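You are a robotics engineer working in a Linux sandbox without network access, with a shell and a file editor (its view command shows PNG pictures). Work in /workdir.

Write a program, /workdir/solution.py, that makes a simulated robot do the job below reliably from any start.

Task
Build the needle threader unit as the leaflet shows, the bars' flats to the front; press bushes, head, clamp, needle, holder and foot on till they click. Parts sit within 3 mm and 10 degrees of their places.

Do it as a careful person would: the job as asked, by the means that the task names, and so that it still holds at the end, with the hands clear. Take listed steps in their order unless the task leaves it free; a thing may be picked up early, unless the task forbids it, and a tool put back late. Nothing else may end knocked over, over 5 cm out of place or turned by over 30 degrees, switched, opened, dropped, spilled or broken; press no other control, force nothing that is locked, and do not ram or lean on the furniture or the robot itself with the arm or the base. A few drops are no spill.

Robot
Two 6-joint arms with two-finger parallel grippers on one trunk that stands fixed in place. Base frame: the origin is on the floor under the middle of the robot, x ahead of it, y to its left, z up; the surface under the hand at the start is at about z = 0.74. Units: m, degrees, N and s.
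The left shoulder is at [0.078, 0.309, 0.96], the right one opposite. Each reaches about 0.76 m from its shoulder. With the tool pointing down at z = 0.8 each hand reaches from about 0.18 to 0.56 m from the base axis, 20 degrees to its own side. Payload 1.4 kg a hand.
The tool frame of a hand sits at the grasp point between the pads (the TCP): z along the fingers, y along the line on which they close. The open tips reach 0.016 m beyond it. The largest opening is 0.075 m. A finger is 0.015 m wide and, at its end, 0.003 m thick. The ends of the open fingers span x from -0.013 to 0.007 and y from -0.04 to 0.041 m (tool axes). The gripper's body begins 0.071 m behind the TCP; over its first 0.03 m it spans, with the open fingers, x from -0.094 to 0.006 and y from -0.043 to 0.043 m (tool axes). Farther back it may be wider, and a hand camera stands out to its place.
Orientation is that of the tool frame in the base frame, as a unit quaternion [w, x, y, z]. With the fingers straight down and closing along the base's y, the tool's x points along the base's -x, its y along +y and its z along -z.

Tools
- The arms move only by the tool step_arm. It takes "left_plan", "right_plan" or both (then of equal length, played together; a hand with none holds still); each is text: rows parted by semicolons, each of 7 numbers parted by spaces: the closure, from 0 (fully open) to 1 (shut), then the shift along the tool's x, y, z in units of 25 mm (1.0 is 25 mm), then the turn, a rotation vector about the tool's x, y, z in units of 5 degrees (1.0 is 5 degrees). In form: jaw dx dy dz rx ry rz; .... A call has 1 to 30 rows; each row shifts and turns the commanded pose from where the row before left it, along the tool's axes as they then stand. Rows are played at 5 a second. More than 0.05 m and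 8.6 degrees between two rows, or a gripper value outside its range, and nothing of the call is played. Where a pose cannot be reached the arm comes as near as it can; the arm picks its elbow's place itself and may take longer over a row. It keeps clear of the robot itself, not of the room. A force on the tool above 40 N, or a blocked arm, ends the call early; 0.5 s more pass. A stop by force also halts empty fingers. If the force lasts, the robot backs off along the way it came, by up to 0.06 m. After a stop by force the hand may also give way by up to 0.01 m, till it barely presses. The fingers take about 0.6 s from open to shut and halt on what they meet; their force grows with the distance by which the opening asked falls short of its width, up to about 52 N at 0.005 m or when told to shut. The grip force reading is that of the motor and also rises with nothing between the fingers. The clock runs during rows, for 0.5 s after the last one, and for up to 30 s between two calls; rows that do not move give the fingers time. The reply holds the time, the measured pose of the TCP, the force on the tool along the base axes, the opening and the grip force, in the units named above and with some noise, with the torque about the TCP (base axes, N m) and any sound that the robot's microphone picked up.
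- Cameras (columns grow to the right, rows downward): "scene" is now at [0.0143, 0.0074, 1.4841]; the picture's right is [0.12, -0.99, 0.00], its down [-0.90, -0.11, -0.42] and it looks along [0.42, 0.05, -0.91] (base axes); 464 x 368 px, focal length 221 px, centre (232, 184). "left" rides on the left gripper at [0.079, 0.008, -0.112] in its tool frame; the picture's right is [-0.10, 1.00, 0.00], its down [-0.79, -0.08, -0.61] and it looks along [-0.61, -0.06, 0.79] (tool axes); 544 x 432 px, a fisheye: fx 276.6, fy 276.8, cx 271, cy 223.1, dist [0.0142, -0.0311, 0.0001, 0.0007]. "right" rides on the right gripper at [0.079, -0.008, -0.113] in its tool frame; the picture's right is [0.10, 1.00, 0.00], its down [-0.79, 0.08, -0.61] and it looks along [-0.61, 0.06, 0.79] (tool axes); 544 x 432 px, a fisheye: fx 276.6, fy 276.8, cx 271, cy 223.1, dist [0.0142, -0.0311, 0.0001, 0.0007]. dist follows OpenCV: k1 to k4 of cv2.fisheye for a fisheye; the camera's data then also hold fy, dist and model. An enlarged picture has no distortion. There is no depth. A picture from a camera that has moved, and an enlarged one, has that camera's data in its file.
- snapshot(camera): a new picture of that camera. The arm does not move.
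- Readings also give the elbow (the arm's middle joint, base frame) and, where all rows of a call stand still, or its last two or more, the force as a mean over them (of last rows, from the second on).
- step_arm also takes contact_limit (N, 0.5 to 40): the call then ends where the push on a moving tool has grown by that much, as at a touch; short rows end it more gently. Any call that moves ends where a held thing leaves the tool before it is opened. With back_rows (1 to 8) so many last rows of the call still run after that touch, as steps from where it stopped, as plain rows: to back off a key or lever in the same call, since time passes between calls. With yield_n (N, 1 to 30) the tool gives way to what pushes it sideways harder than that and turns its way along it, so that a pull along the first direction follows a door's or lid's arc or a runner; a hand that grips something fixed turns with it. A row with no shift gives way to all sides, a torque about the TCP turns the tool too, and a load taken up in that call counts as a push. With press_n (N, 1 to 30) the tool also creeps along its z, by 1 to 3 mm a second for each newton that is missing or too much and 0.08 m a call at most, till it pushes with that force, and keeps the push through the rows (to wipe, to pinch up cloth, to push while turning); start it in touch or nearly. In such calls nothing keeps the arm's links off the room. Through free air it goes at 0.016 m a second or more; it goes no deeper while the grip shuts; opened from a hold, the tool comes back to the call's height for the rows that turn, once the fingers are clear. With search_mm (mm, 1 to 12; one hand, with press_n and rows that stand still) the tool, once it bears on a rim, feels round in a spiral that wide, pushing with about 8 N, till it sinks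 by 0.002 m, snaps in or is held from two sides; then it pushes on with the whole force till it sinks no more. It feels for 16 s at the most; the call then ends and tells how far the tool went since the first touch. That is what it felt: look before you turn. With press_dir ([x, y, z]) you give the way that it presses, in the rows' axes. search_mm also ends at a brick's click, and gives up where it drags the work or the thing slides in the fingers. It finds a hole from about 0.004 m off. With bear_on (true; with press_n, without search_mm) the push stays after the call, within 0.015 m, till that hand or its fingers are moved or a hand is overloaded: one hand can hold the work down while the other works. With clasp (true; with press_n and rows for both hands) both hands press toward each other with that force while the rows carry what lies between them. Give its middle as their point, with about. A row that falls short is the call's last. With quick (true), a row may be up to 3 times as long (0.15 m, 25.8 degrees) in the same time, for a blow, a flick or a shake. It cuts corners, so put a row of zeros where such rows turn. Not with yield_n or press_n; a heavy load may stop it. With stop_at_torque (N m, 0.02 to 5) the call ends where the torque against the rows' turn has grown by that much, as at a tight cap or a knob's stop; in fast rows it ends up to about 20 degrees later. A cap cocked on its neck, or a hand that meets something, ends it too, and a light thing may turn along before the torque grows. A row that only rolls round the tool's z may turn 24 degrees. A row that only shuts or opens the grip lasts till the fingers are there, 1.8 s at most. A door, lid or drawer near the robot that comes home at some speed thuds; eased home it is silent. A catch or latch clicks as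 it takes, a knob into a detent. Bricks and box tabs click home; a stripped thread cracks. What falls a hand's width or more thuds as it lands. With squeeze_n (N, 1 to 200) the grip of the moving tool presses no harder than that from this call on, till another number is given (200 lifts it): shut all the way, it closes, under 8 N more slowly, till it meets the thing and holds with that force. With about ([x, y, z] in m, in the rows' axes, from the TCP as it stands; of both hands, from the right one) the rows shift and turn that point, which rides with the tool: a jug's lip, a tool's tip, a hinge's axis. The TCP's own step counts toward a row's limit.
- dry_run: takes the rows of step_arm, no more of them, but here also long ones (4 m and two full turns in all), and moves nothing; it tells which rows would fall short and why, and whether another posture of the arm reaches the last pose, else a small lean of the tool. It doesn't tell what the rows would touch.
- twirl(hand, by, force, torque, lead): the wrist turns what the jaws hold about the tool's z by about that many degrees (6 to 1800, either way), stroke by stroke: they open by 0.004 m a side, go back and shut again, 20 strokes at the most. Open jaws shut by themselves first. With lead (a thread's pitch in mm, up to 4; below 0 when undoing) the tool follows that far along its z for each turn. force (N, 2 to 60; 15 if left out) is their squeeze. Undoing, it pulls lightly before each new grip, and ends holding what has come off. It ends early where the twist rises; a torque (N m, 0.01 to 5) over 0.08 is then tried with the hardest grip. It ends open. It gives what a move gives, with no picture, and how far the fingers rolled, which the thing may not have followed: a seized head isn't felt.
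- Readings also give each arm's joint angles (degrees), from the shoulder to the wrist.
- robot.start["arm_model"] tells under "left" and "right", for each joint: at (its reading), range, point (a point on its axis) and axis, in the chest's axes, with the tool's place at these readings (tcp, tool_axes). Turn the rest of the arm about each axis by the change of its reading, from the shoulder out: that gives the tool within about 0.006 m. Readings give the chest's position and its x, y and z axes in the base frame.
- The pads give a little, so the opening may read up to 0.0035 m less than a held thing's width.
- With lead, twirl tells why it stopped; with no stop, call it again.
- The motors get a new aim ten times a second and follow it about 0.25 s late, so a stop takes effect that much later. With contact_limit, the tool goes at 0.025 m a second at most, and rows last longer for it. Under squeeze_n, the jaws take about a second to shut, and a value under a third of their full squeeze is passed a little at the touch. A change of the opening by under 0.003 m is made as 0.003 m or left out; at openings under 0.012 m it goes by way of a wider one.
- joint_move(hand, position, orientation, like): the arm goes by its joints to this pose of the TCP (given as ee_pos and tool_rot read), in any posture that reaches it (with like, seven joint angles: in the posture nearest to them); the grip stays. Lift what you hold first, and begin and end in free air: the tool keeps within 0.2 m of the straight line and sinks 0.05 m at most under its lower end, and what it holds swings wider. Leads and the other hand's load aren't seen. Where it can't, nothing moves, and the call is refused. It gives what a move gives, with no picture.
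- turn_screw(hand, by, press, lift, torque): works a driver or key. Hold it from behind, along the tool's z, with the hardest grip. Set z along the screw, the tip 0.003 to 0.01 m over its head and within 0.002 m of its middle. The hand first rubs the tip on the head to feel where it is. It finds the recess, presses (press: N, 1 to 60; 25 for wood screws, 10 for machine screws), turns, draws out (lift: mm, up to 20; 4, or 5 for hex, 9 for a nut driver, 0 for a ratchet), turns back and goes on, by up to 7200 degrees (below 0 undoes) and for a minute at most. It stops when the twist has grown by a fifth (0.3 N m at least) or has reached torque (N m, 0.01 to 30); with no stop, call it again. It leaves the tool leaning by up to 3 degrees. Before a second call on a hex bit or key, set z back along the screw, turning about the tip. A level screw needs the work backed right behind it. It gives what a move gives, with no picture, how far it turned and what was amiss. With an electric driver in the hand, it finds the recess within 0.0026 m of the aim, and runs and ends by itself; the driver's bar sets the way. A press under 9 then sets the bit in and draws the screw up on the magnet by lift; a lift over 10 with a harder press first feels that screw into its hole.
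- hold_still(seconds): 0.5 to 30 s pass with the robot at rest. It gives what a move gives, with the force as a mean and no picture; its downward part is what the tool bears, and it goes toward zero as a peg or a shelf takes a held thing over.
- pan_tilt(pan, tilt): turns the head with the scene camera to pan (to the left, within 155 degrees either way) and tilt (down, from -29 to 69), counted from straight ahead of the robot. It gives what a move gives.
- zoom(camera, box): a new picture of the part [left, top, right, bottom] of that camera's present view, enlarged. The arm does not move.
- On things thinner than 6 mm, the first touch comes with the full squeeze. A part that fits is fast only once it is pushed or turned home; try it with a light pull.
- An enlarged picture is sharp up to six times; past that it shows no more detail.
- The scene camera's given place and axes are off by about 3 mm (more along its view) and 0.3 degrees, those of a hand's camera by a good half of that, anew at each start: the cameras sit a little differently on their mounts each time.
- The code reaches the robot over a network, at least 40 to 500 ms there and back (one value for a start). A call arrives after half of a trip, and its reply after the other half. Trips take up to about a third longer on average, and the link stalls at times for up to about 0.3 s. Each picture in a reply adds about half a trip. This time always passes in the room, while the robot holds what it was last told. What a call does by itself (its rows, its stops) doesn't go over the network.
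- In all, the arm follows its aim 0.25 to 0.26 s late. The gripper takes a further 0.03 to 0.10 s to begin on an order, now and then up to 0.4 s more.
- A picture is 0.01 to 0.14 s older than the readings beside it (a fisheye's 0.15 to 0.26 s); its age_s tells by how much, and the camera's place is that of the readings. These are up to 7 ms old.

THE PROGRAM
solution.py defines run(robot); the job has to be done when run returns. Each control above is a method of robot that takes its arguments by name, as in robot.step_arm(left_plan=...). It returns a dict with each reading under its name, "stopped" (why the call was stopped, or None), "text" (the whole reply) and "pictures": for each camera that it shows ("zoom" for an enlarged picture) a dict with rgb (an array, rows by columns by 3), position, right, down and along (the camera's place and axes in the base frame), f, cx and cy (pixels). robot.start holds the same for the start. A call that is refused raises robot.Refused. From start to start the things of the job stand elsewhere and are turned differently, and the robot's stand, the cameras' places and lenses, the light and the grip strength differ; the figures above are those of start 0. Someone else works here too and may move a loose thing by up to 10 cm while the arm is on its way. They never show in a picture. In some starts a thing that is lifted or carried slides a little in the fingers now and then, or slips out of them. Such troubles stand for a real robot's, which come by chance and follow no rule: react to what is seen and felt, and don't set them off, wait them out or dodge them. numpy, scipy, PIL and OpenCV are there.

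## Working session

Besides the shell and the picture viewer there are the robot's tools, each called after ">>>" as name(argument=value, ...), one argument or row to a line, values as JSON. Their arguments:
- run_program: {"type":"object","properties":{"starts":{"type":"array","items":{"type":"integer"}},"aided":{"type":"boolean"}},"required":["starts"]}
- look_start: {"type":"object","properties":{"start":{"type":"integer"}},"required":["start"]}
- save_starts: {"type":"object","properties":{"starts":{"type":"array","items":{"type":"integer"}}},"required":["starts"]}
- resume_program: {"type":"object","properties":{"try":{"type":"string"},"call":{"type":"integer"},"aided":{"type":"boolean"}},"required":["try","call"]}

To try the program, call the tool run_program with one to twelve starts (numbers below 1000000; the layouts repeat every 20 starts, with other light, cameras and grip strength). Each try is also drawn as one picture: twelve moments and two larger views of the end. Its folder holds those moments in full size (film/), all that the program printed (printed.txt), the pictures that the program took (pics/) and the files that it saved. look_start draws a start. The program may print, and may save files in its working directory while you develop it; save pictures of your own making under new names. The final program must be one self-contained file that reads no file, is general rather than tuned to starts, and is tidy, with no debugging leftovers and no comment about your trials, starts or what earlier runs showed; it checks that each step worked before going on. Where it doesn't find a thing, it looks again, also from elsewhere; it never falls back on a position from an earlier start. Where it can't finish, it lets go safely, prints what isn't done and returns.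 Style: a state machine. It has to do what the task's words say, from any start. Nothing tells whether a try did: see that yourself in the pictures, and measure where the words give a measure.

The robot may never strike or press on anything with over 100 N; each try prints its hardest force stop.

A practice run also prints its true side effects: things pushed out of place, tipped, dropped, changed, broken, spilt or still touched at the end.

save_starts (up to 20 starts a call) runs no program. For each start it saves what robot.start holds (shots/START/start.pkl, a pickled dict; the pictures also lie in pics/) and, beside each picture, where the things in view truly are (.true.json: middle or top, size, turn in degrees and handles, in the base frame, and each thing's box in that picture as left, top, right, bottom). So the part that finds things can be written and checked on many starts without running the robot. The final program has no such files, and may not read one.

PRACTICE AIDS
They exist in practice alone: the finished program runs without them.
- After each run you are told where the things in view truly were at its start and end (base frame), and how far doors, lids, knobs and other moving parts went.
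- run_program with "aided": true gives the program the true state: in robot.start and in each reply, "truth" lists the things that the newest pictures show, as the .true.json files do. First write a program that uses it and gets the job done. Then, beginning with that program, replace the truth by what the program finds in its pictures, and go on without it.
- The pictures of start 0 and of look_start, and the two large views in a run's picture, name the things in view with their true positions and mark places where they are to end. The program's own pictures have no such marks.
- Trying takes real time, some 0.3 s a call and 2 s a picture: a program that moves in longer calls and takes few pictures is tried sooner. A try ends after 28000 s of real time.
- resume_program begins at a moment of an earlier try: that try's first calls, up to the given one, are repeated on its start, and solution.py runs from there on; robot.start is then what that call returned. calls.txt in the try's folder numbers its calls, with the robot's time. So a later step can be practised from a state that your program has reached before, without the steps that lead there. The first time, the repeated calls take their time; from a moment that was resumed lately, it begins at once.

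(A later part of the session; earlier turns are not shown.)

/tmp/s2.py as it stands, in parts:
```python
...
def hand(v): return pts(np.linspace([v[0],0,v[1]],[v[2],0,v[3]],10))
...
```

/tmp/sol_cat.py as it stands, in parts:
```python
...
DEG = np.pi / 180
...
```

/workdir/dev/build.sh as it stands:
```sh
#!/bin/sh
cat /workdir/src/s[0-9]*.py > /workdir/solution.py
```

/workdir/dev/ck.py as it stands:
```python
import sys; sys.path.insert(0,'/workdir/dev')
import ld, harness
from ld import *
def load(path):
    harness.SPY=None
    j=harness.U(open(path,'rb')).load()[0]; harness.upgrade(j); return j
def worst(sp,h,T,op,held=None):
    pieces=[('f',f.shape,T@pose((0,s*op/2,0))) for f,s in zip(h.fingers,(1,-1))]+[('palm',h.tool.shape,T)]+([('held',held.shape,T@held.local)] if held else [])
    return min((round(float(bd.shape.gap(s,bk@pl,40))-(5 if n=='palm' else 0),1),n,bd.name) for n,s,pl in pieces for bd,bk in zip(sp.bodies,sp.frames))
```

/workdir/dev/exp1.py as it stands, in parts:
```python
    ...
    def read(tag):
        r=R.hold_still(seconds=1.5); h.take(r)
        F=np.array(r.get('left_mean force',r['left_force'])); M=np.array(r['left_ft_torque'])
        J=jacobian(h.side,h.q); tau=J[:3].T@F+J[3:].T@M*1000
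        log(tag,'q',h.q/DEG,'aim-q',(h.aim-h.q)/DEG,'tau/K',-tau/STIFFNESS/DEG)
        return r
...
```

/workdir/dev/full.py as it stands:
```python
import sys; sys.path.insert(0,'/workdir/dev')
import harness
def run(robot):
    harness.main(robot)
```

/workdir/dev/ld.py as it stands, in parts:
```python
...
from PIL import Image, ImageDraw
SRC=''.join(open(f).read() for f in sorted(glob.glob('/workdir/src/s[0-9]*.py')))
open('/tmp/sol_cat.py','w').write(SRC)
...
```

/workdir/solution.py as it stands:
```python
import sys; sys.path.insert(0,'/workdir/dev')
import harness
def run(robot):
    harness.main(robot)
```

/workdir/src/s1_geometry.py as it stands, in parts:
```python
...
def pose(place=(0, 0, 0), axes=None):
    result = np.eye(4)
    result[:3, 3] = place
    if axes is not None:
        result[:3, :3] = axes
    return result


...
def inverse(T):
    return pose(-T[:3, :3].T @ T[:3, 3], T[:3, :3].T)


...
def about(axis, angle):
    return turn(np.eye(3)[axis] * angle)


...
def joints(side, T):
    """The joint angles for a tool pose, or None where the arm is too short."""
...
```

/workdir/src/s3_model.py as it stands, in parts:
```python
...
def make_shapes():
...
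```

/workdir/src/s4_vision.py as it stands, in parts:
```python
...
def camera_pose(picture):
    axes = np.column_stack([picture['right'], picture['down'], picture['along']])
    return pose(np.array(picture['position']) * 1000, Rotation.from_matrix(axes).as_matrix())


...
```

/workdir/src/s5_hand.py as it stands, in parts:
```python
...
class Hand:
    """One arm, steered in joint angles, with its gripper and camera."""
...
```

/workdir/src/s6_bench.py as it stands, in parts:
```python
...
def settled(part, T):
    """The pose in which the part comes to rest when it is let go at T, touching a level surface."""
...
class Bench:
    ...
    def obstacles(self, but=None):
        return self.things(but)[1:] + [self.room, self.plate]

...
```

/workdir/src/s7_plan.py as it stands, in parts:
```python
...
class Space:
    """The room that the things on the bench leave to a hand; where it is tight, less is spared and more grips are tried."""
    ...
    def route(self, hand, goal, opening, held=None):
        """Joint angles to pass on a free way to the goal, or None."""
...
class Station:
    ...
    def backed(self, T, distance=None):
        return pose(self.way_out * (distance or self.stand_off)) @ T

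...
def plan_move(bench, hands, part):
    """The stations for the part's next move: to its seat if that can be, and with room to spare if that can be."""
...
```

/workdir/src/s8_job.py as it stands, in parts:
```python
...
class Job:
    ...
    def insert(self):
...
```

```bash
cd /workdir; sed -i "s#glob.glob('/workdir/src/s\[0-9\]\*.py')#glob.glob(__import__('os').environ.get('SRCDIR','/workdir/src')+'/s[0-9]*.py')#" dev/ld.py; sed -i 's/zip(sp.bodies,sp.frames)/sp.placed/' dev/ck.py; cat > /tmp/reg.py <<'E'
import sys; sys.path.insert(0,'/workdir/dev')
from ck import *
for f in sorted(glob.glob('/workdir/runs/052_start493/ck/*plan_front*')+glob.glob('/workdir/runs/052_start486/ck/*plan_front*')+glob.glob('/workdir/runs/052_start488/ck/*plan_[hfn]*')):
    j=load(f); r=plan_move(j.bench,j.hands,j.part)
    p=Space(j.bench.obstacles(j.part)).route(r[0].hand,r[0].backed(r[0].tool),30) if r else None
    print(f[-32:],r and [(s.hand.name,s.tool[:3,3].round(2).tolist(),round(float(s.cost),3)) for s in r],None if p is None else np.round(np.sum(p),4))
print(sum(float(s.points.sum()) for s in make_shapes().values()))
print([float(np.round(settled(p,pose((0,0,0),about(0,1.2))).sum(),4)) for p in j.bench.parts])
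E
SRCDIR=/tmp/src_052 python3 /tmp/reg.py > /tmp/r_old.txt 2>&1; python3 /tmp/reg.py > /tmp/r_new.txt 2>&1; diff /tmp/r_old.txt /tmp/r_new.txt && echo same; cat /tmp/r_new.txt | cut -c1-170; sh dev/build.sh; python3 -c "import ast;ast.parse(open('/workdir/solution.py').read())"; wc solution.py
```

```text
same
t486/ck/0101_plan_front_bush.pkl [('left', [182.2, 511.66, 755.17], 1.734), ('left', [318.68, 159.24, 773.7], 2.436)] 15.6457
t486/ck/0116_plan_front_bush.pkl [('left', [534.6, 328.81, 756.71], 1.857), ('left', [256.64, 153.8, 767.71], 1.234)] 4.0235
t486/ck/0122_plan_front_bush.pkl [('left', [534.79, 330.5, 756.56], 1.796), ('left', [294.84, 93.31, 770.2], 1.9)] 8.2305
t486/ck/0150_plan_front_bush.pkl [('right', [293.55, 85.38, 768.47], 2.035), ('right', [275.22, -148.77, 773.85], 1.669)] 8.2306
t486/ck/0189_plan_front_bush.pkl [('left', [267.91, -147.88, 778.82], 2.014), ('left', [396.5, 91.26, 867.54], 2.116)] 6.3006
t488/ck/0099_plan_front_bush.pkl [('left', [621.5, 241.03, 785.69], 2.285), ('left', [496.29, -6.76, 872.49], 4.708)] 3.8116
t488/ck/0107_plan_front_bush.pkl [('left', [632.89, 246.3, 772.48], 2.401), ('left', [496.29, -6.76, 872.49], 4.689)] 4.2221
t488/ck/0212_plan_needle_bar.pkl [('right', [565.96, -135.86, 857.98], 2.019), ('right', [494.09, -12.78, 883.78], 2.317)] 8.7521
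2_start488/ck/0561_plan_head.pkl [('left', [442.33, 147.01, 781.98], 3.312), ('left', [494.2, 27.95, 908.78], 6.846)] 10.6792
start488/ck/0715_plan_needle.pkl [('right', [376.19, -131.86, 783.29], 1.855), ('right', [494.33, -8.99, 941.39], 5.052)] 11.7784
start488/ck/0759_plan_holder.pkl [('right', [434.8, -196.93, 781.98], 1.721), ('right', [512.01, -9.01, 955.78], 6.872)] 10.9663
2_start488/ck/0815_plan_foot.pkl [('right', [434.73, -261.93, 781.58], 1.611), ('right', [503.81, -9.0, 969.06], 7.563)] 10.2914
t493/ck/0110_plan_front_bush.pkl [('left', [506.67, 233.68, 757.35], 1.979), ('left', [248.91, 130.31, 771.48], 1.593)] 9.4201
t493/ck/0134_plan_front_bush.pkl [('left', [249.84, 140.46, 769.79], 1.477), ('left', [249.19, 138.57, 771.03], 1.459)] 4.579
t493/ck/0140_plan_front_bush.pkl [('left', [249.46, 139.43, 770.28], 2.5), ('left', [248.66, 123.72, 774.71], 1.637)] 5.8595
t493/ck/0180_plan_front_bush.pkl [('left', [249.0, 130.39, 781.76], 1.345), ('left', [350.74, 92.23, 868.33], 1.634)] 8.4079
t493/ck/0213_plan_front_bush.pkl [('left', [349.76, 92.12, 869.85], 1.588), ('left', [350.08, 92.15, 868.4], 1.865)] 3.2209
76536.19191028258
[2.7872, 2.7872, 2.4281, 2.3334, 2.3403, 2.4248, 2.3494, 2.6931, -1.9133, 2.6207, 2.5187, -14.9942, 6.6453, 2.1506, 2.5527, 2.5502]
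  1994  13053 105361 solution.py
```

>>> run_program(
  starts=[509,511,512,514,515,516,517,518,500,508,513,519],
  aided=false,
)

```text
start 509: the program ran to its end; ended at 1493 s after 725 calls; force stops 0; side effects: none; picture: runs/053_start509/film.png
truly, at the start (base frame, m): threader shaft middle [0.42, 0.09, 0.812], turned -90.0 degrees; needle bar middle [0.421, -0.18, 0.818], turned -90.0 degrees; presser bar middle [0.421, -0.245, 0.835], turned -90.0 degrees; oil ring middle [0.35, -0.18, 0.764], turned -90.0 degrees; presser spring middle [0.35, -0.245, 0.778], turned -90.0 degrees; presser collar middle [0.35, -0.31, 0.765], turned -90.0 degrees; return spring middle [0.42, 0.155, 0.772], turned -90.0 degrees; threader lever middle [0.35, 0.105, 0.766], turned -90.0 degrees; stop collar middle [0.35, 0.18, 0.765], turned -90.0 degrees; bronze bush middle [0.237, -0.256, 0.761], turned 116.0 degrees; bronze bush middle [0.267, 0.009, 0.761], turned -131.0 degrees; threader head middle [0.294, 0.086, 0.767], turned -90.0 degrees; needle clamp middle [0.29, -0.186, 0.77], turned -90.0 degrees; foot holder middle [0.288, -0.245, 0.771], turned -90.0 degrees; zigzag foot middle [0.285, -0.31, 0.765], turned -90.0 degrees; head frame middle [0.35, -0.045, 0.818], turned -90.0 degrees
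truly, at the end (base frame, m): threader shaft middle [0.343, -0.029, 0.838], turned -91.0 degrees; needle bar middle [0.349, -0.057, 0.844], turned -91.0 degrees; presser bar middle [0.367, -0.057, 0.861], turned -90.0 degrees; oil ring middle [0.348, -0.057, 0.861], turned -104.0 degrees; presser spring middle [0.367, -0.057, 0.874], turned -89.0 degrees; presser collar middle [0.367, -0.057, 0.895], turned -76.0 degrees; return spring middle [0.342, -0.029, 0.86], turned -167.0 degrees; threader lever middle [0.342, -0.014, 0.875], turned -92.0 degrees; stop collar middle [0.342, -0.028, 0.883], turned -118.0 degrees; bronze bush middle [0.348, -0.057, 0.849], turned 76.0 degrees; bronze bush middle [0.367, -0.057, 0.849], turned -146.0 degrees; threader head middle [0.347, -0.032, 0.893], turned -88.0 degrees; needle clamp middle [0.348, -0.063, 0.91], turned -90.0 degrees; machine needle middle [0.348, -0.057, 0.931], turned -89.0 degrees; foot holder middle [0.365, -0.057, 0.944], turned -90.0 degrees; zigzag foot middle [0.353, -0.057, 0.952], turned -90.0 degrees
All parts are fitted.

start 511: the program ran to its end; ended at 1299 s after 696 calls; force stops 0; side effects: none; picture: runs/053_start511/film.png
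truly, at the start (base frame, m): threader shaft middle [0.42, 0.29, 0.812], turned -90.0 degrees; needle bar middle [0.421, 0.02, 0.818], turned -90.0 degrees; presser bar middle [0.421, -0.045, 0.835], turned -90.0 degrees; oil ring middle [0.35, 0.02, 0.764], turned -90.0 degrees; presser spring middle [0.35, -0.045, 0.778], turned -90.0 degrees; presser collar middle [0.35, -0.11, 0.765], turned -90.0 degrees; return spring middle [0.42, 0.355, 0.772], turned -90.0 degrees; threader lever middle [0.35, 0.305, 0.766], turned -90.0 degrees; stop collar middle [0.35, 0.38, 0.765], turned -90.0 degrees; bronze bush middle [0.386, 0.278, 0.761], turned 62.0 degrees; bronze bush middle [0.231, 0.145, 0.761], turned -18.0 degrees; threader head middle [0.295, 0.286, 0.767], turned -90.0 degrees; needle clamp middle [0.29, 0.014, 0.77], turned -90.0 degrees; foot holder middle [0.288, -0.045, 0.771], turned -90.0 degrees; zigzag foot middle [0.285, -0.11, 0.765], turned -90.0 degrees; head frame middle [0.35, 0.155, 0.818], turned -90.0 degrees
truly, at the end (base frame, m): threader shaft middle [0.342, 0.171, 0.838], turned -89.0 degrees; needle bar middle [0.349, 0.143, 0.844], turned -90.0 degrees; presser bar middle [0.367, 0.143, 0.861], turned -90.0 degrees; oil ring middle [0.348, 0.143, 0.861], turned -45.0 degrees; presser spring middle [0.367, 0.143, 0.874], turned -60.0 degrees; presser collar middle [0.367, 0.143, 0.895], turned -45.0 degrees; return spring middle [0.342, 0.171, 0.86], turned 166.0 degrees; threader lever middle [0.342, 0.186, 0.876], turned -92.0 degrees; stop collar middle [0.341, 0.172, 0.883], turned -145.0 degrees; bronze bush middle [0.348, 0.143, 0.849], turned 10.0 degrees; bronze bush middle [0.367, 0.143, 0.849], turned 27.0 degrees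; threader head middle [0.346, 0.168, 0.893], turned -90.0 degrees; needle clamp middle [0.348, 0.137, 0.91], turned -90.0 degrees; machine needle middle [0.348, 0.143, 0.931], turned -91.0 degrees; foot holder middle [0.364, 0.143, 0.944], turned -91.0 degrees; zigzag foot middle [0.352, 0.143, 0.952], turned -91.0 degrees
All parts are fitted.

start 512: the program ran to its end; ended at 1518 s after 749 calls; force stops 0; side effects: none; picture: runs/053_start512/film.png
truly, at the start (base frame, m): threader shaft middle [0.52, 0.14, 0.812], turned -90.0 degrees; needle bar middle [0.521, -0.13, 0.818], turned -90.0 degrees; presser bar middle [0.521, -0.195, 0.835], turned -90.0 degrees; oil ring middle [0.45, -0.13, 0.764], turned -90.0 degrees; presser spring middle [0.45, -0.195, 0.778], turned -90.0 degrees; presser collar middle [0.45, -0.26, 0.765], turned -90.0 degrees; return spring middle [0.52, 0.205, 0.772], turned -90.0 degrees; threader lever middle [0.45, 0.155, 0.766], turned -90.0 degrees; stop collar middle [0.45, 0.23, 0.765], turned -90.0 degrees; bronze bush middle [0.546, 0.232, 0.761], turned -4.0 degrees; bronze bush middle [0.292, 0.009, 0.761], turned 31.0 degrees; threader head middle [0.394, 0.136, 0.767], turned -90.0 degrees; needle clamp middle [0.39, -0.136, 0.77], turned -90.0 degrees; foot holder middle [0.388, -0.195, 0.771], turned -90.0 degrees; zigzag foot middle [0.385, -0.26, 0.765], turned -90.0 degrees; head frame middle [0.45, 0.005, 0.818], turned -90.0 degrees
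truly, at the end (base frame, m): threader shaft middle [0.442, 0.021, 0.838], turned -93.0 degrees; needle bar middle [0.449, -0.007, 0.844], turned -91.0 degrees; presser bar middle [0.467, -0.007, 0.861], turned -90.0 degrees; oil ring middle [0.448, -0.007, 0.86], turned -103.0 degrees; presser spring middle [0.467, -0.007, 0.874], turned -108.0 degrees; presser collar middle [0.467, -0.007, 0.895], turned -75.0 degrees; return spring middle [0.442, 0.021, 0.86], turned -165.0 degrees; threader lever middle [0.442, 0.036, 0.876], turned -92.0 degrees; stop collar middle [0.442, 0.022, 0.883], turned -124.0 degrees; bronze bush middle [0.448, -0.007, 0.848], turned -31.0 degrees; bronze bush middle [0.467, -0.007, 0.849], turned 14.0 degrees; threader head middle [0.446, 0.018, 0.893], turned -89.0 degrees; needle clamp middle [0.448, -0.014, 0.91], turned -89.0 degrees; machine needle middle [0.448, -0.007, 0.931], turned -89.0 degrees; foot holder middle [0.465, -0.007, 0.944], turned -90.0 degrees; zigzag foot middle [0.453, -0.007, 0.952], turned -90.0 degrees
All parts are fitted.

start 514: the program ran to its end; ended at 1293 s after 663 calls; force stops 0; side effects: none; picture: runs/053_start514/film.png
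truly, at the start (base frame, m): threader shaft middle [0.47, 0.29, 0.812], turned -90.0 degrees; needle bar middle [0.471, 0.02, 0.818], turned -90.0 degrees; presser bar middle [0.471, -0.045, 0.835], turned -90.0 degrees; oil ring middle [0.4, 0.02, 0.764], turned -90.0 degrees; presser spring middle [0.4, -0.045, 0.778], turned -90.0 degrees; presser collar middle [0.4, -0.11, 0.765], turned -90.0 degrees; return spring middle [0.47, 0.355, 0.772], turned -90.0 degrees; threader lever middle [0.4, 0.305, 0.766], turned -90.0 degrees; stop collar middle [0.4, 0.38, 0.765], turned -90.0 degrees; bronze bush middle [0.312, 0.349, 0.761], turned -128.0 degrees; bronze bush middle [0.305, 0.387, 0.761], turned 135.0 degrees; threader head middle [0.344, 0.286, 0.767], turned -90.0 degrees; needle clamp middle [0.34, 0.014, 0.77], turned -90.0 degrees; foot holder middle [0.338, -0.045, 0.771], turned -90.0 degrees; zigzag foot middle [0.335, -0.11, 0.765], turned -90.0 degrees; head frame middle [0.4, 0.155, 0.818], turned -90.0 degrees
truly, at the end (base frame, m): threader shaft middle [0.392, 0.171, 0.838], turned -89.0 degrees; needle bar middle [0.399, 0.143, 0.844], turned -90.0 degrees; presser bar middle [0.417, 0.143, 0.861], turned -91.0 degrees; oil ring middle [0.398, 0.143, 0.861], turned -61.0 degrees; presser spring middle [0.417, 0.143, 0.874], turned -60.0 degrees; presser collar middle [0.417, 0.143, 0.895], turned -62.0 degrees; return spring middle [0.391, 0.171, 0.86], turned 164.0 degrees; threader lever middle [0.392, 0.186, 0.876], turned -92.0 degrees; stop collar middle [0.391, 0.172, 0.883], turned 180.0 degrees; bronze bush middle [0.417, 0.143, 0.849], turned -159.0 degrees; bronze bush middle [0.398, 0.143, 0.849], turned 92.0 degrees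; threader head middle [0.396, 0.168, 0.893], turned -88.0 degrees; needle clamp middle [0.398, 0.137, 0.91], turned -90.0 degrees; machine needle middle [0.398, 0.143, 0.931], turned -91.0 degrees; foot holder middle [0.414, 0.143, 0.944], turned -91.0 degrees; zigzag foot middle [0.403, 0.143, 0.952], turned -91.0 degrees
All parts are fitted.

start 515: the program ran to its end; ended at 1558 s after 716 calls; force stops 0; side effects: none; picture: runs/053_start515/film.png
truly, at the start (base frame, m): threader shaft middle [0.42, 0.14, 0.812], turned -90.0 degrees; needle bar middle [0.421, -0.13, 0.818], turned -90.0 degrees; presser bar middle [0.421, -0.195, 0.835], turned -90.0 degrees; oil ring middle [0.35, -0.13, 0.764], turned -90.0 degrees; presser spring middle [0.35, -0.195, 0.778], turned -90.0 degrees; presser collar middle [0.35, -0.26, 0.765], turned -90.0 degrees; return spring middle [0.42, 0.205, 0.772], turned -90.0 degrees; threader lever middle [0.35, 0.155, 0.766], turned -90.0 degrees; stop collar middle [0.35, 0.23, 0.765], turned -90.0 degrees; bronze bush middle [0.486, -0.071, 0.748], turned 15.0 degrees; bronze bush middle [0.367, -0.095, 0.761], turned 57.0 degrees; threader head middle [0.294, 0.136, 0.767], turned -90.0 degrees; needle clamp middle [0.29, -0.136, 0.77], turned -90.0 degrees; foot holder middle [0.288, -0.195, 0.771], turned -90.0 degrees; zigzag foot middle [0.285, -0.26, 0.765], turned -90.0 degrees; head frame middle [0.35, 0.005, 0.818], turned -90.0 degrees
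truly, at the end (base frame, m): threader shaft middle [0.342, 0.022, 0.838], turned -90.0 degrees; needle bar middle [0.349, -0.007, 0.844], turned -90.0 degrees; presser bar middle [0.368, -0.007, 0.861], turned -90.0 degrees; oil ring middle [0.348, -0.007, 0.861], turned -104.0 degrees; presser spring middle [0.367, -0.006, 0.874], turned -105.0 degrees; presser collar middle [0.367, -0.007, 0.895], turned -90.0 degrees; return spring middle [0.341, 0.022, 0.86], turned -167.0 degrees; threader lever middle [0.342, 0.036, 0.876], turned -93.0 degrees; stop collar middle [0.342, 0.022, 0.883], turned -125.0 degrees; bronze bush middle [0.348, -0.007, 0.849], turned 33.0 degrees; bronze bush middle [0.367, -0.007, 0.849], turned 54.0 degrees; threader head middle [0.346, 0.018, 0.893], turned -90.0 degrees; needle clamp middle [0.348, -0.013, 0.91], turned -90.0 degrees; machine needle middle [0.348, -0.007, 0.931], turned -90.0 degrees; foot holder middle [0.365, -0.007, 0.944], turned -88.0 degrees; zigzag foot middle [0.353, -0.007, 0.952], turned -91.0 degrees
All parts are fitted.

start 516: the program ran to its end; ended at 1383 s after 770 calls; force stops 0; side effects: none; picture: runs/053_start516/film.png
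truly, at the start (base frame, m): threader shaft middle [0.47, 0.09, 0.812], turned -90.0 degrees; needle bar middle [0.471, -0.18, 0.818], turned -90.0 degrees; presser bar middle [0.471, -0.245, 0.835], turned -90.0 degrees; oil ring middle [0.4, -0.18, 0.764], turned -90.0 degrees; presser spring middle [0.4, -0.245, 0.778], turned -90.0 degrees; presser collar middle [0.4, -0.31, 0.765], turned -90.0 degrees; return spring middle [0.47, 0.155, 0.772], turned -90.0 degrees; threader lever middle [0.4, 0.105, 0.766], turned -90.0 degrees; stop collar middle [0.4, 0.18, 0.765], turned -90.0 degrees; bronze bush middle [0.498, 0.019, 0.761], turned -63.0 degrees; bronze bush middle [0.291, -0.102, 0.761], turned -47.0 degrees; threader head middle [0.345, 0.086, 0.767], turned -90.0 degrees; needle clamp middle [0.34, -0.186, 0.77], turned -90.0 degrees; foot holder middle [0.338, -0.245, 0.771], turned -90.0 degrees; zigzag foot middle [0.335, -0.31, 0.765], turned -90.0 degrees; head frame middle [0.4, -0.045, 0.818], turned -90.0 degrees
truly, at the end (base frame, m): threader shaft middle [0.392, -0.029, 0.838], turned -90.0 degrees; needle bar middle [0.399, -0.057, 0.844], turned -89.0 degrees; presser bar middle [0.417, -0.057, 0.861], turned -91.0 degrees; oil ring middle [0.398, -0.057, 0.861], turned -90.0 degrees; presser spring middle [0.417, -0.057, 0.874], turned -90.0 degrees; presser collar middle [0.417, -0.057, 0.895], turned -74.0 degrees; return spring middle [0.392, -0.029, 0.86], turned -166.0 degrees; threader lever middle [0.392, -0.014, 0.876], turned -90.0 degrees; stop collar middle [0.392, -0.029, 0.883], turned -121.0 degrees; bronze bush middle [0.398, -0.057, 0.849], turned -18.0 degrees; bronze bush middle [0.417, -0.057, 0.849], turned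 -70.0 degrees; threader head middle [0.397, -0.032, 0.893], turned -89.0 degrees; needle clamp middle [0.398, -0.063, 0.91], turned -89.0 degrees; machine needle middle [0.398, -0.057, 0.931], turned -86.0 degrees; foot holder middle [0.415, -0.057, 0.944], turned -91.0 degrees; zigzag foot middle [0.403, -0.057, 0.952], turned -91.0 degrees
All parts are fitted.

start 517: the program ran to its end; ended at 1304 s after 657 calls; force stops 0; side effects: none; picture: runs/053_start517/film.png
truly, at the start (base frame, m): threader shaft middle [0.42, 0.09, 0.812], turned -90.0 degrees; needle bar middle [0.421, -0.18, 0.818], turned -90.0 degrees; presser bar middle [0.421, -0.245, 0.835], turned -90.0 degrees; oil ring middle [0.35, -0.18, 0.764], turned -90.0 degrees; presser spring middle [0.35, -0.245, 0.778], turned -90.0 degrees; presser collar middle [0.35, -0.31, 0.765], turned -90.0 degrees; return spring middle [0.42, 0.155, 0.772], turned -90.0 degrees; threader lever middle [0.35, 0.105, 0.766], turned -90.0 degrees; stop collar middle [0.35, 0.18, 0.765], turned -90.0 degrees; bronze bush middle [0.399, 0.119, 0.761], turned 164.0 degrees; bronze bush middle [0.21, -0.044, 0.761], turned 79.0 degrees; threader head middle [0.295, 0.086, 0.767], turned -90.0 degrees; needle clamp middle [0.29, -0.186, 0.77], turned -90.0 degrees; foot holder middle [0.288, -0.245, 0.771], turned -90.0 degrees; zigzag foot middle [0.285, -0.31, 0.765], turned -90.0 degrees; head frame middle [0.35, -0.045, 0.818], turned -90.0 degrees
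truly, at the end (base frame, m): threader shaft middle [0.342, -0.029, 0.838], turned -89.0 degrees; needle bar middle [0.349, -0.057, 0.844], turned -90.0 degrees; presser bar middle [0.367, -0.057, 0.861], turned -91.0 degrees; oil ring middle [0.348, -0.057, 0.861], turned -105.0 degrees; presser spring middle [0.367, -0.057, 0.874], turned -90.0 degrees; presser collar middle [0.367, -0.057, 0.895], turned -75.0 degrees; return spring middle [0.342, -0.029, 0.86], turned -151.0 degrees; threader lever middle [0.342, -0.014, 0.876], turned -91.0 degrees; stop collar middle [0.342, -0.028, 0.883], turned -104.0 degrees; bronze bush middle [0.348, -0.057, 0.848], turned -177.0 degrees; bronze bush middle [0.367, -0.057, 0.848], turned 35.0 degrees; threader head middle [0.346, -0.032, 0.893], turned -90.0 degrees; needle clamp middle [0.348, -0.064, 0.91], turned -90.0 degrees; machine needle middle [0.348, -0.057, 0.931], turned -90.0 degrees; foot holder middle [0.365, -0.057, 0.944], turned -90.0 degrees; zigzag foot middle [0.353, -0.057, 0.952], turned -90.0 degrees
All parts are fitted.

start 518: the program ran to its end; ended at 1459 s after 697 calls; force stops 0; side effects: none; picture: runs/053_start518/film.png
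truly, at the start (base frame, m): threader shaft middle [0.57, 0.24, 0.812], turned -90.0 degrees; needle bar middle [0.571, -0.03, 0.818], turned -90.0 degrees; presser bar middle [0.571, -0.095, 0.835], turned -90.0 degrees; oil ring middle [0.5, -0.03, 0.764], turned -90.0 degrees; presser spring middle [0.5, -0.095, 0.778], turned -90.0 degrees; presser collar middle [0.5, -0.16, 0.765], turned -90.0 degrees; return spring middle [0.57, 0.305, 0.772], turned -90.0 degrees; threader lever middle [0.5, 0.255, 0.766], turned -90.0 degrees; stop collar middle [0.5, 0.33, 0.765], turned -90.0 degrees; bronze bush middle [0.58, 0.019, 0.761], turned -111.0 degrees; bronze bush middle [0.328, 0.066, 0.761], turned -56.0 degrees; threader head middle [0.445, 0.236, 0.767], turned -90.0 degrees; needle clamp middle [0.44, -0.036, 0.77], turned -90.0 degrees; foot holder middle [0.438, -0.095, 0.771], turned -90.0 degrees; zigzag foot middle [0.435, -0.16, 0.765], turned -90.0 degrees; head frame middle [0.5, 0.105, 0.818], turned -90.0 degrees
truly, at the end (base frame, m): threader shaft middle [0.492, 0.121, 0.838], turned -90.0 degrees; needle bar middle [0.499, 0.093, 0.844], turned -90.0 degrees; presser bar middle [0.517, 0.093, 0.861], turned -89.0 degrees; oil ring middle [0.498, 0.093, 0.861], turned -60.0 degrees; presser spring middle [0.517, 0.093, 0.874], turned -46.0 degrees; presser collar middle [0.517, 0.093, 0.895], turned -60.0 degrees; return spring middle [0.492, 0.121, 0.86], turned 179.0 degrees; threader lever middle [0.492, 0.136, 0.876], turned -91.0 degrees; stop collar middle [0.492, 0.122, 0.883], turned -136.0 degrees; bronze bush middle [0.498, 0.093, 0.849], turned -93.0 degrees; bronze bush middle [0.517, 0.093, 0.849], turned -49.0 degrees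; threader head middle [0.497, 0.118, 0.893], turned -89.0 degrees; needle clamp middle [0.498, 0.086, 0.91], turned -90.0 degrees; machine needle middle [0.498, 0.093, 0.931], turned -91.0 degrees; foot holder middle [0.515, 0.093, 0.944], turned -90.0 degrees; zigzag foot middle [0.503, 0.093, 0.952], turned -90.0 degrees
All parts are fitted.

start 500: the program ran to its end; ended at 1526 s after 768 calls; force stops 0; side effects: none; picture: runs/053_start500/film.png
truly, at the start (base frame, m): threader shaft middle [0.42, 0.14, 0.812], turned -90.0 degrees; needle bar middle [0.421, -0.13, 0.818], turned -90.0 degrees; presser bar middle [0.421, -0.195, 0.835], turned -90.0 degrees; oil ring middle [0.35, -0.13, 0.764], turned -90.0 degrees; presser spring middle [0.35, -0.195, 0.778], turned -90.0 degrees; presser collar middle [0.35, -0.26, 0.765], turned -90.0 degrees; return spring middle [0.42, 0.205, 0.772], turned -90.0 degrees; threader lever middle [0.35, 0.155, 0.766], turned -90.0 degrees; stop collar middle [0.35, 0.23, 0.765], turned -90.0 degrees; bronze bush middle [0.452, -0.088, 0.761], turned 123.0 degrees; bronze bush middle [0.453, 0.095, 0.761], turned -6.0 degrees; threader head middle [0.294, 0.136, 0.767], turned -90.0 degrees; needle clamp middle [0.29, -0.136, 0.77], turned -90.0 degrees; foot holder middle [0.288, -0.195, 0.771], turned -90.0 degrees; zigzag foot middle [0.285, -0.26, 0.765], turned -90.0 degrees; head frame middle [0.35, 0.005, 0.818], turned -90.0 degrees
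truly, at the end (base frame, m): threader shaft middle [0.342, 0.021, 0.838], turned -91.0 degrees; needle bar middle [0.349, -0.007, 0.844], turned -90.0 degrees; presser bar middle [0.367, -0.007, 0.861], turned -91.0 degrees; oil ring middle [0.348, -0.007, 0.861], turned -103.0 degrees; presser spring middle [0.367, -0.007, 0.874], turned -89.0 degrees; presser collar middle [0.367, -0.007, 0.895], turned -75.0 degrees; return spring middle [0.342, 0.021, 0.86], turned -167.0 degrees; threader lever middle [0.342, 0.036, 0.876], turned -93.0 degrees; stop collar middle [0.342, 0.022, 0.883], turned -124.0 degrees; bronze bush middle [0.367, -0.007, 0.849], turned 136.0 degrees; bronze bush middle [0.348, -0.007, 0.849], turned 11.0 degrees; threader head middle [0.346, 0.018, 0.893], turned -89.0 degrees; needle clamp middle [0.348, -0.013, 0.91], turned -90.0 degrees; machine needle middle [0.348, -0.007, 0.931], turned -90.0 degrees; foot holder middle [0.364, -0.007, 0.944], turned -91.0 degrees; zigzag foot middle [0.353, -0.007, 0.952], turned -90.0 degrees
All parts are fitted.

start 508: the program ran to its end; ended at 1609 s after 761 calls; force stops 0; side effects: none; picture: runs/053_start508/film.png
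truly, at the start (base frame, m): threader shaft middle [0.57, 0.14, 0.812], turned -90.0 degrees; needle bar middle [0.571, -0.13, 0.818], turned -90.0 degrees; presser bar middle [0.571, -0.195, 0.835], turned -90.0 degrees; oil ring middle [0.5, -0.13, 0.764], turned -90.0 degrees; presser spring middle [0.5, -0.195, 0.778], turned -90.0 degrees; presser collar middle [0.5, -0.26, 0.765], turned -90.0 degrees; return spring middle [0.57, 0.205, 0.772], turned -90.0 degrees; threader lever middle [0.5, 0.155, 0.766], turned -90.0 degrees; stop collar middle [0.5, 0.23, 0.765], turned -90.0 degrees; bronze bush middle [0.394, 0.079, 0.761], turned -95.0 degrees; threader head middle [0.445, 0.136, 0.767], turned -90.0 degrees; needle clamp middle [0.44, -0.136, 0.77], turned -90.0 degrees; foot holder middle [0.438, -0.195, 0.771], turned -90.0 degrees; zigzag foot middle [0.435, -0.26, 0.765], turned -90.0 degrees; head frame middle [0.5, 0.005, 0.818], turned -90.0 degrees; threader parts board middle [0.475, 0.005, 0.758], turned -90.0 degrees
truly, at the end (base frame, m): threader shaft middle [0.492, 0.021, 0.838], turned -91.0 degrees; needle bar middle [0.499, -0.007, 0.844], turned -91.0 degrees; presser bar middle [0.517, -0.007, 0.861], turned -89.0 degrees; oil ring middle [0.498, -0.007, 0.861], turned -103.0 degrees; presser spring middle [0.517, -0.007, 0.874], turned -104.0 degrees; presser collar middle [0.517, -0.007, 0.895], turned -53.0 degrees; return spring middle [0.492, 0.022, 0.86], turned -168.0 degrees; threader lever middle [0.492, 0.036, 0.876], turned -92.0 degrees; stop collar middle [0.492, 0.021, 0.883], turned -124.0 degrees; bronze bush middle [0.498, -0.007, 0.849], turned 60.0 degrees; bronze bush middle [0.517, -0.007, 0.849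], turned -107.0 degrees; threader head middle [0.496, 0.017, 0.893], turned -91.0 degrees; needle clamp middle [0.498, -0.014, 0.91], turned -90.0 degrees; machine needle middle [0.498, -0.007, 0.931], turned -89.0 degrees; foot holder middle [0.514, -0.007, 0.944], turned -89.0 degrees; zigzag foot middle [0.503, -0.007, 0.952], turned -90.0 degrees
All parts are fitted.

start 513: the program ran to its end; ended at 1591 s after 891 calls; force stops 0; side effects: none; picture: runs/053_start513/film.png
truly, at the start (base frame, m): threader shaft middle [0.42, 0.24, 0.812], turned -90.0 degrees; needle bar middle [0.421, -0.03, 0.818], turned -90.0 degrees; presser bar middle [0.421, -0.095, 0.835], turned -90.0 degrees; oil ring middle [0.35, -0.03, 0.764], turned -90.0 degrees; presser spring middle [0.35, -0.095, 0.778], turned -90.0 degrees; presser collar middle [0.35, -0.16, 0.765], turned -90.0 degrees; return spring middle [0.42, 0.305, 0.772], turned -90.0 degrees; threader lever middle [0.35, 0.255, 0.766], turned -90.0 degrees; stop collar middle [0.35, 0.33, 0.765], turned -90.0 degrees; bronze bush middle [0.507, 0.235, 0.748], turned -145.0 degrees; bronze bush middle [0.409, 0.003, 0.761], turned -22.0 degrees; threader head middle [0.294, 0.236, 0.767], turned -90.0 degrees; needle clamp middle [0.29, -0.036, 0.77], turned -90.0 degrees; foot holder middle [0.288, -0.095, 0.771], turned -90.0 degrees; zigzag foot middle [0.285, -0.16, 0.765], turned -90.0 degrees; head frame middle [0.35, 0.105, 0.818], turned -90.0 degrees
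truly, at the end (base frame, m): threader shaft middle [0.342, 0.121, 0.838], turned -90.0 degrees; needle bar middle [0.349, 0.093, 0.844], turned -89.0 degrees; presser bar middle [0.367, 0.093, 0.861], turned -89.0 degrees; oil ring middle [0.348, 0.093, 0.861], turned -44.0 degrees; presser spring middle [0.367, 0.093, 0.874], turned -44.0 degrees; presser collar middle [0.367, 0.093, 0.895], turned -41.0 degrees; return spring middle [0.342, 0.121, 0.86], turned 178.0 degrees; threader lever middle [0.342, 0.136, 0.876], turned -92.0 degrees; stop collar middle [0.342, 0.121, 0.883], turned -128.0 degrees; bronze bush middle [0.348, 0.093, 0.849], turned -79.0 degrees; bronze bush middle [0.367, 0.093, 0.849], turned -104.0 degrees; threader head middle [0.346, 0.118, 0.893], turned -90.0 degrees; needle clamp middle [0.348, 0.086, 0.91], turned -89.0 degrees; machine needle middle [0.348, 0.093, 0.931], turned -88.0 degrees; foot holder middle [0.364, 0.093, 0.944], turned -91.0 degrees; zigzag foot middle [0.353, 0.093, 0.953], turned -89.0 degrees
grasp was cut short: the hand has stopped short
All parts are fitted.

start 519: the program ran to its end; ended at 1309 s after 644 calls; force stops 0; side effects: none; picture: runs/053_start519/film.png
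truly, at the start (base frame, m): threader shaft middle [0.57, 0.29, 0.812], turned -90.0 degrees; needle bar middle [0.571, 0.02, 0.818], turned -90.0 degrees; presser bar middle [0.571, -0.045, 0.835], turned -90.0 degrees; oil ring middle [0.5, 0.02, 0.764], turned -90.0 degrees; presser spring middle [0.5, -0.045, 0.778], turned -90.0 degrees; presser collar middle [0.5, -0.11, 0.765], turned -90.0 degrees; threader lever middle [0.5, 0.305, 0.766], turned -90.0 degrees; stop collar middle [0.5, 0.38, 0.765], turned -90.0 degrees; bronze bush middle [0.617, 0.342, 0.761], turned -171.0 degrees; bronze bush middle [0.347, 0.312, 0.761], turned -14.0 degrees; threader head middle [0.445, 0.286, 0.767], turned -90.0 degrees; needle clamp middle [0.44, 0.014, 0.77], turned -90.0 degrees; foot holder middle [0.438, -0.045, 0.771], turned -90.0 degrees; zigzag foot middle [0.435, -0.11, 0.765], turned -90.0 degrees; head frame middle [0.5, 0.155, 0.818], turned -90.0 degrees; threader parts board middle [0.475, 0.155, 0.758], turned -90.0 degrees
truly, at the end (base frame, m): threader shaft middle [0.492, 0.171, 0.838], turned -91.0 degrees; needle bar middle [0.498, 0.143, 0.844], turned -90.0 degrees; presser bar middle [0.517, 0.143, 0.861], turned -89.0 degrees; oil ring middle [0.498, 0.143, 0.861], turned -61.0 degrees; presser spring middle [0.517, 0.143, 0.874], turned -44.0 degrees; presser collar middle [0.517, 0.143, 0.895], turned -59.0 degrees; return spring middle [0.492, 0.171, 0.86], turned 180.0 degrees; threader lever middle [0.492, 0.186, 0.876], turned -92.0 degrees; stop collar middle [0.492, 0.171, 0.883], turned -148.0 degrees; bronze bush middle [0.498, 0.143, 0.849], turned -154.0 degrees; bronze bush middle [0.517, 0.143, 0.849], turned -34.0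 degrees; threader head middle [0.496, 0.168, 0.893], turned -89.0 degrees; needle clamp middle [0.498, 0.136, 0.91], turned -91.0 degrees; machine needle middle [0.498, 0.143, 0.931], turned -92.0 degrees; foot holder middle [0.515, 0.143, 0.944], turned -90.0 degrees; zigzag foot middle [0.503, 0.143, 0.952], turned -90.0 degrees
All parts are fitted.
```

```bash
cd /workdir; cp solution.py dev/v053.py; rm -rf /tmp/src_053; cp -r src /tmp/src_053; grep -n "hold_still\|pan_tilt" runs/053_start513/calls.txt | head -20; ls runs/053_start513 runs/053_start513/pics | head -12; ls runs/053_start513/pics/*.png | sed 's/.*\///; s/.png//' | sort -n | head -120 | tr '\n' ' '
```

```text
3:3 4.6 s pan_tilt
7:7 7.6 s hold_still
10:10 10.5 s hold_still
27:27 45.6 s hold_still
30:30 48.6 s hold_still
48:48 87.9 s pan_tilt
529:529 943.0 s hold_still
runs/053_start513:
calls.txt
film
film.png
pics
printed.txt
solution.py

runs/053_start513/pics:
000_left.json
000_left.png
000_right.json
000_left 000_right 000_scene 004_scene 005_zoom 008_zoom 012_zoom 015_left 017_left 021_left 022_zoom 028_zoom 035_zoom 039_zoom 043_right 045_right 049_right 050_zoom 055_zoom 062_scene 063_zoom 064_zoom 065_zoom 066_zoom 067_zoom 068_zoom 075_left 076_zoom 077_zoom 090_zoom 096_zoom 102_left 103_zoom 113_zoom 117_zoom 132_zoom 135_zoom 140_left 141_zoom 148_zoom 161_zoom 170_zoom 175_left 176_zoom 177_zoom 182_left 183_zoom 184_zoom 188_zoom 196_zoom 201_left 202_zoom 206_zoom 210_zoom 223_left 224_zoom 225_zoom 229_left 230_zoom 231_zoom 239_zoom 242_zoom 247_left 248_zoom 255_zoom 266_left 267_zoom 268_zoom 274_zoom 280_zoom 283_left 284_zoom 289_zoom 292_zoom 306_zoom 309_zoom 313_left 314_zoom 318_zoom 323_zoom 331_zoom 336_left 337_zoom 342_zoom 344_zoom 347_left 348_zoom 356_zoom 371_zoom 375_left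 376_zoom 382_zoom 384_zoom 388_left 389_zoom 392_zoom 403_zoom 408_left 409_zoom 414_zoom 416_zoom 419_left 420_zoom 426_zoom 431_zoom 442_zoom 447_left 448_zoom 462_zoom 465_zoom 469_left 470_zoom 474_zoom 491_zoom 495_left 496_zoom 499_zoom 501_zoom 505_left 506_zoom 
```

```bash
cd /workdir; sed -n '512,545p' runs/053_start513/calls.txt | tr '\n' ';'; echo; ls runs/053_start513/pics/*.png | sed 's/.*\///; s/.png//' | sort -n | awk -F_ '$1>540 && $1<640' | tr '\n' ' '; cat dev/pv.py
```

```text
512 917.2 s step_arm;513 920.0 s step_arm;514 922.8 s step_arm;515 924.8 s step_arm;516 926.1 s step_arm;517 929.1 s step_arm;518 929.2 s zoom;519 931.0 s joint_move;520 932.8 s step_arm;521 937.3 s step_arm;522 938.1 s joint_move;523 938.2 s snapshot;524 938.4 s zoom;525 939.5 s step_arm;526 940.3 s step_arm;527 941.2 s step_arm;528 942.0 s joint_move;529 943.0 s hold_still;530 944.6 s joint_move;531 945.8 s step_arm;532 948.8 s step_arm;533 948.9 s snapshot;534 949.2 s zoom;535 953.7 s step_arm;536 955.0 s step_arm;537 956.2 s step_arm;538 958.8 s step_arm;539 960.0 s step_arm;540 961.2 s step_arm;541 962.4 s step_arm;542 963.6 s step_arm;543 964.8 s step_arm;544 966.0 s step_arm;545 966.1 s zoom;
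544_zoom 548_zoom 550_zoom 553_left 554_zoom 561_zoom 571_zoom 576_left 577_zoom 587_left 588_zoom 599_zoom 602_zoom 605_left 606_zoom 610_zoom 617_zoom 622_left 623_zoom 630_zoom 638_zoom #!/usr/bin/env python3
# pv.py run cols index...: raw hand pictures by their number
import sys,glob,cv2,numpy as np
d=glob.glob(f'/workdir/runs/{sys.argv[1]}*')[0]; cols=int(sys.argv[2]); ims=[]
for n in sys.argv[3:]:
    f=sorted(glob.glob(d+'/pics/*.png'),key=lambda p:abs(int(p.split('/')[-1].split('_')[0])-int(n)))[0]
    im=cv2.imread(f)[::-1,::-1]; im=cv2.resize(im,(400,int(400*im.shape[0]/im.shape[1])),interpolation=cv2.INTER_AREA); cv2.putText(im,f.split('/')[-1][:-4],(3,16),0,0.55,(255,0,255),2); ims.append(im)
H=max(i.shape[0] for i in ims);W=400
M=np.zeros((H*((len(ims)+cols-1)//cols),W*cols,3),np.uint8)
for k,i in enumerate(ims): M[(k//cols)*H:(k//cols)*H+i.shape[0],(k%cols)*W:(k%cols)*W+i.shape[1]]=i
cv2.imwrite('/tmp/a.png',M)
```

```bash
cd /workdir; python3 dev/pv.py 053_start513 3 571 576 577 587 588 599; python3 - <<'E'
import json,numpy as np,sys
sys.path.insert(0,'/workdir/dev')
from ld import *
import pickle
st=pickle.load(open('/workdir/shots/0/start.pkl','rb'))
R=type('R',(),dict(start=st)); h=Hand(R,'left')
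for n in ('571_zoom','576_left','587_left','599_zoom'):
    d=json.load(open(f'/workdir/runs/053_start513/pics/{n}.json')); T=camera_pose(d)@inverse(h.mount)
    print(n,T[:3,3],joints(1,T)/DEG)
E
```

```text
571_zoom [316.24  95.11 892.59] [-46.47   1.49 126.07  28.67  64.02 -45.41]
576_left [274.03 259.13 922.33] [-14.3  -33.15 144.37  36.63  81.62 -14.59]
587_left [331.2  255.64 847.67] [-11.37  -9.12 148.41   8.59  83.58 -11.42]
599_zoom [346.55 255.31 772.31] [-11.03  11.74 153.61 -18.72  83.25 -11.35]
```

View /tmp/a.png

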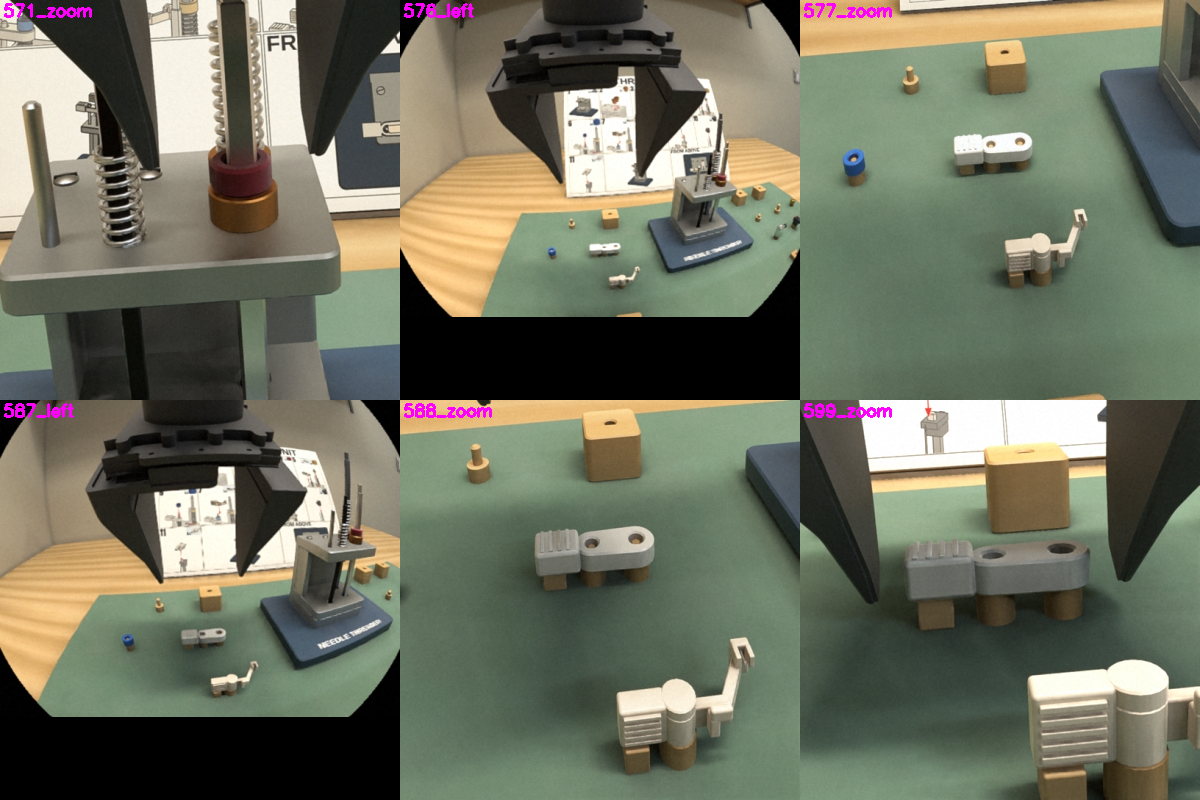

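```bash
cd /workdir; cp dev/full.py solution.py; df -h /workdir | tail -1; du -sh runs
```

```text
/dev/vda        252G   11G   71G  14% /
9.3G	runs
```

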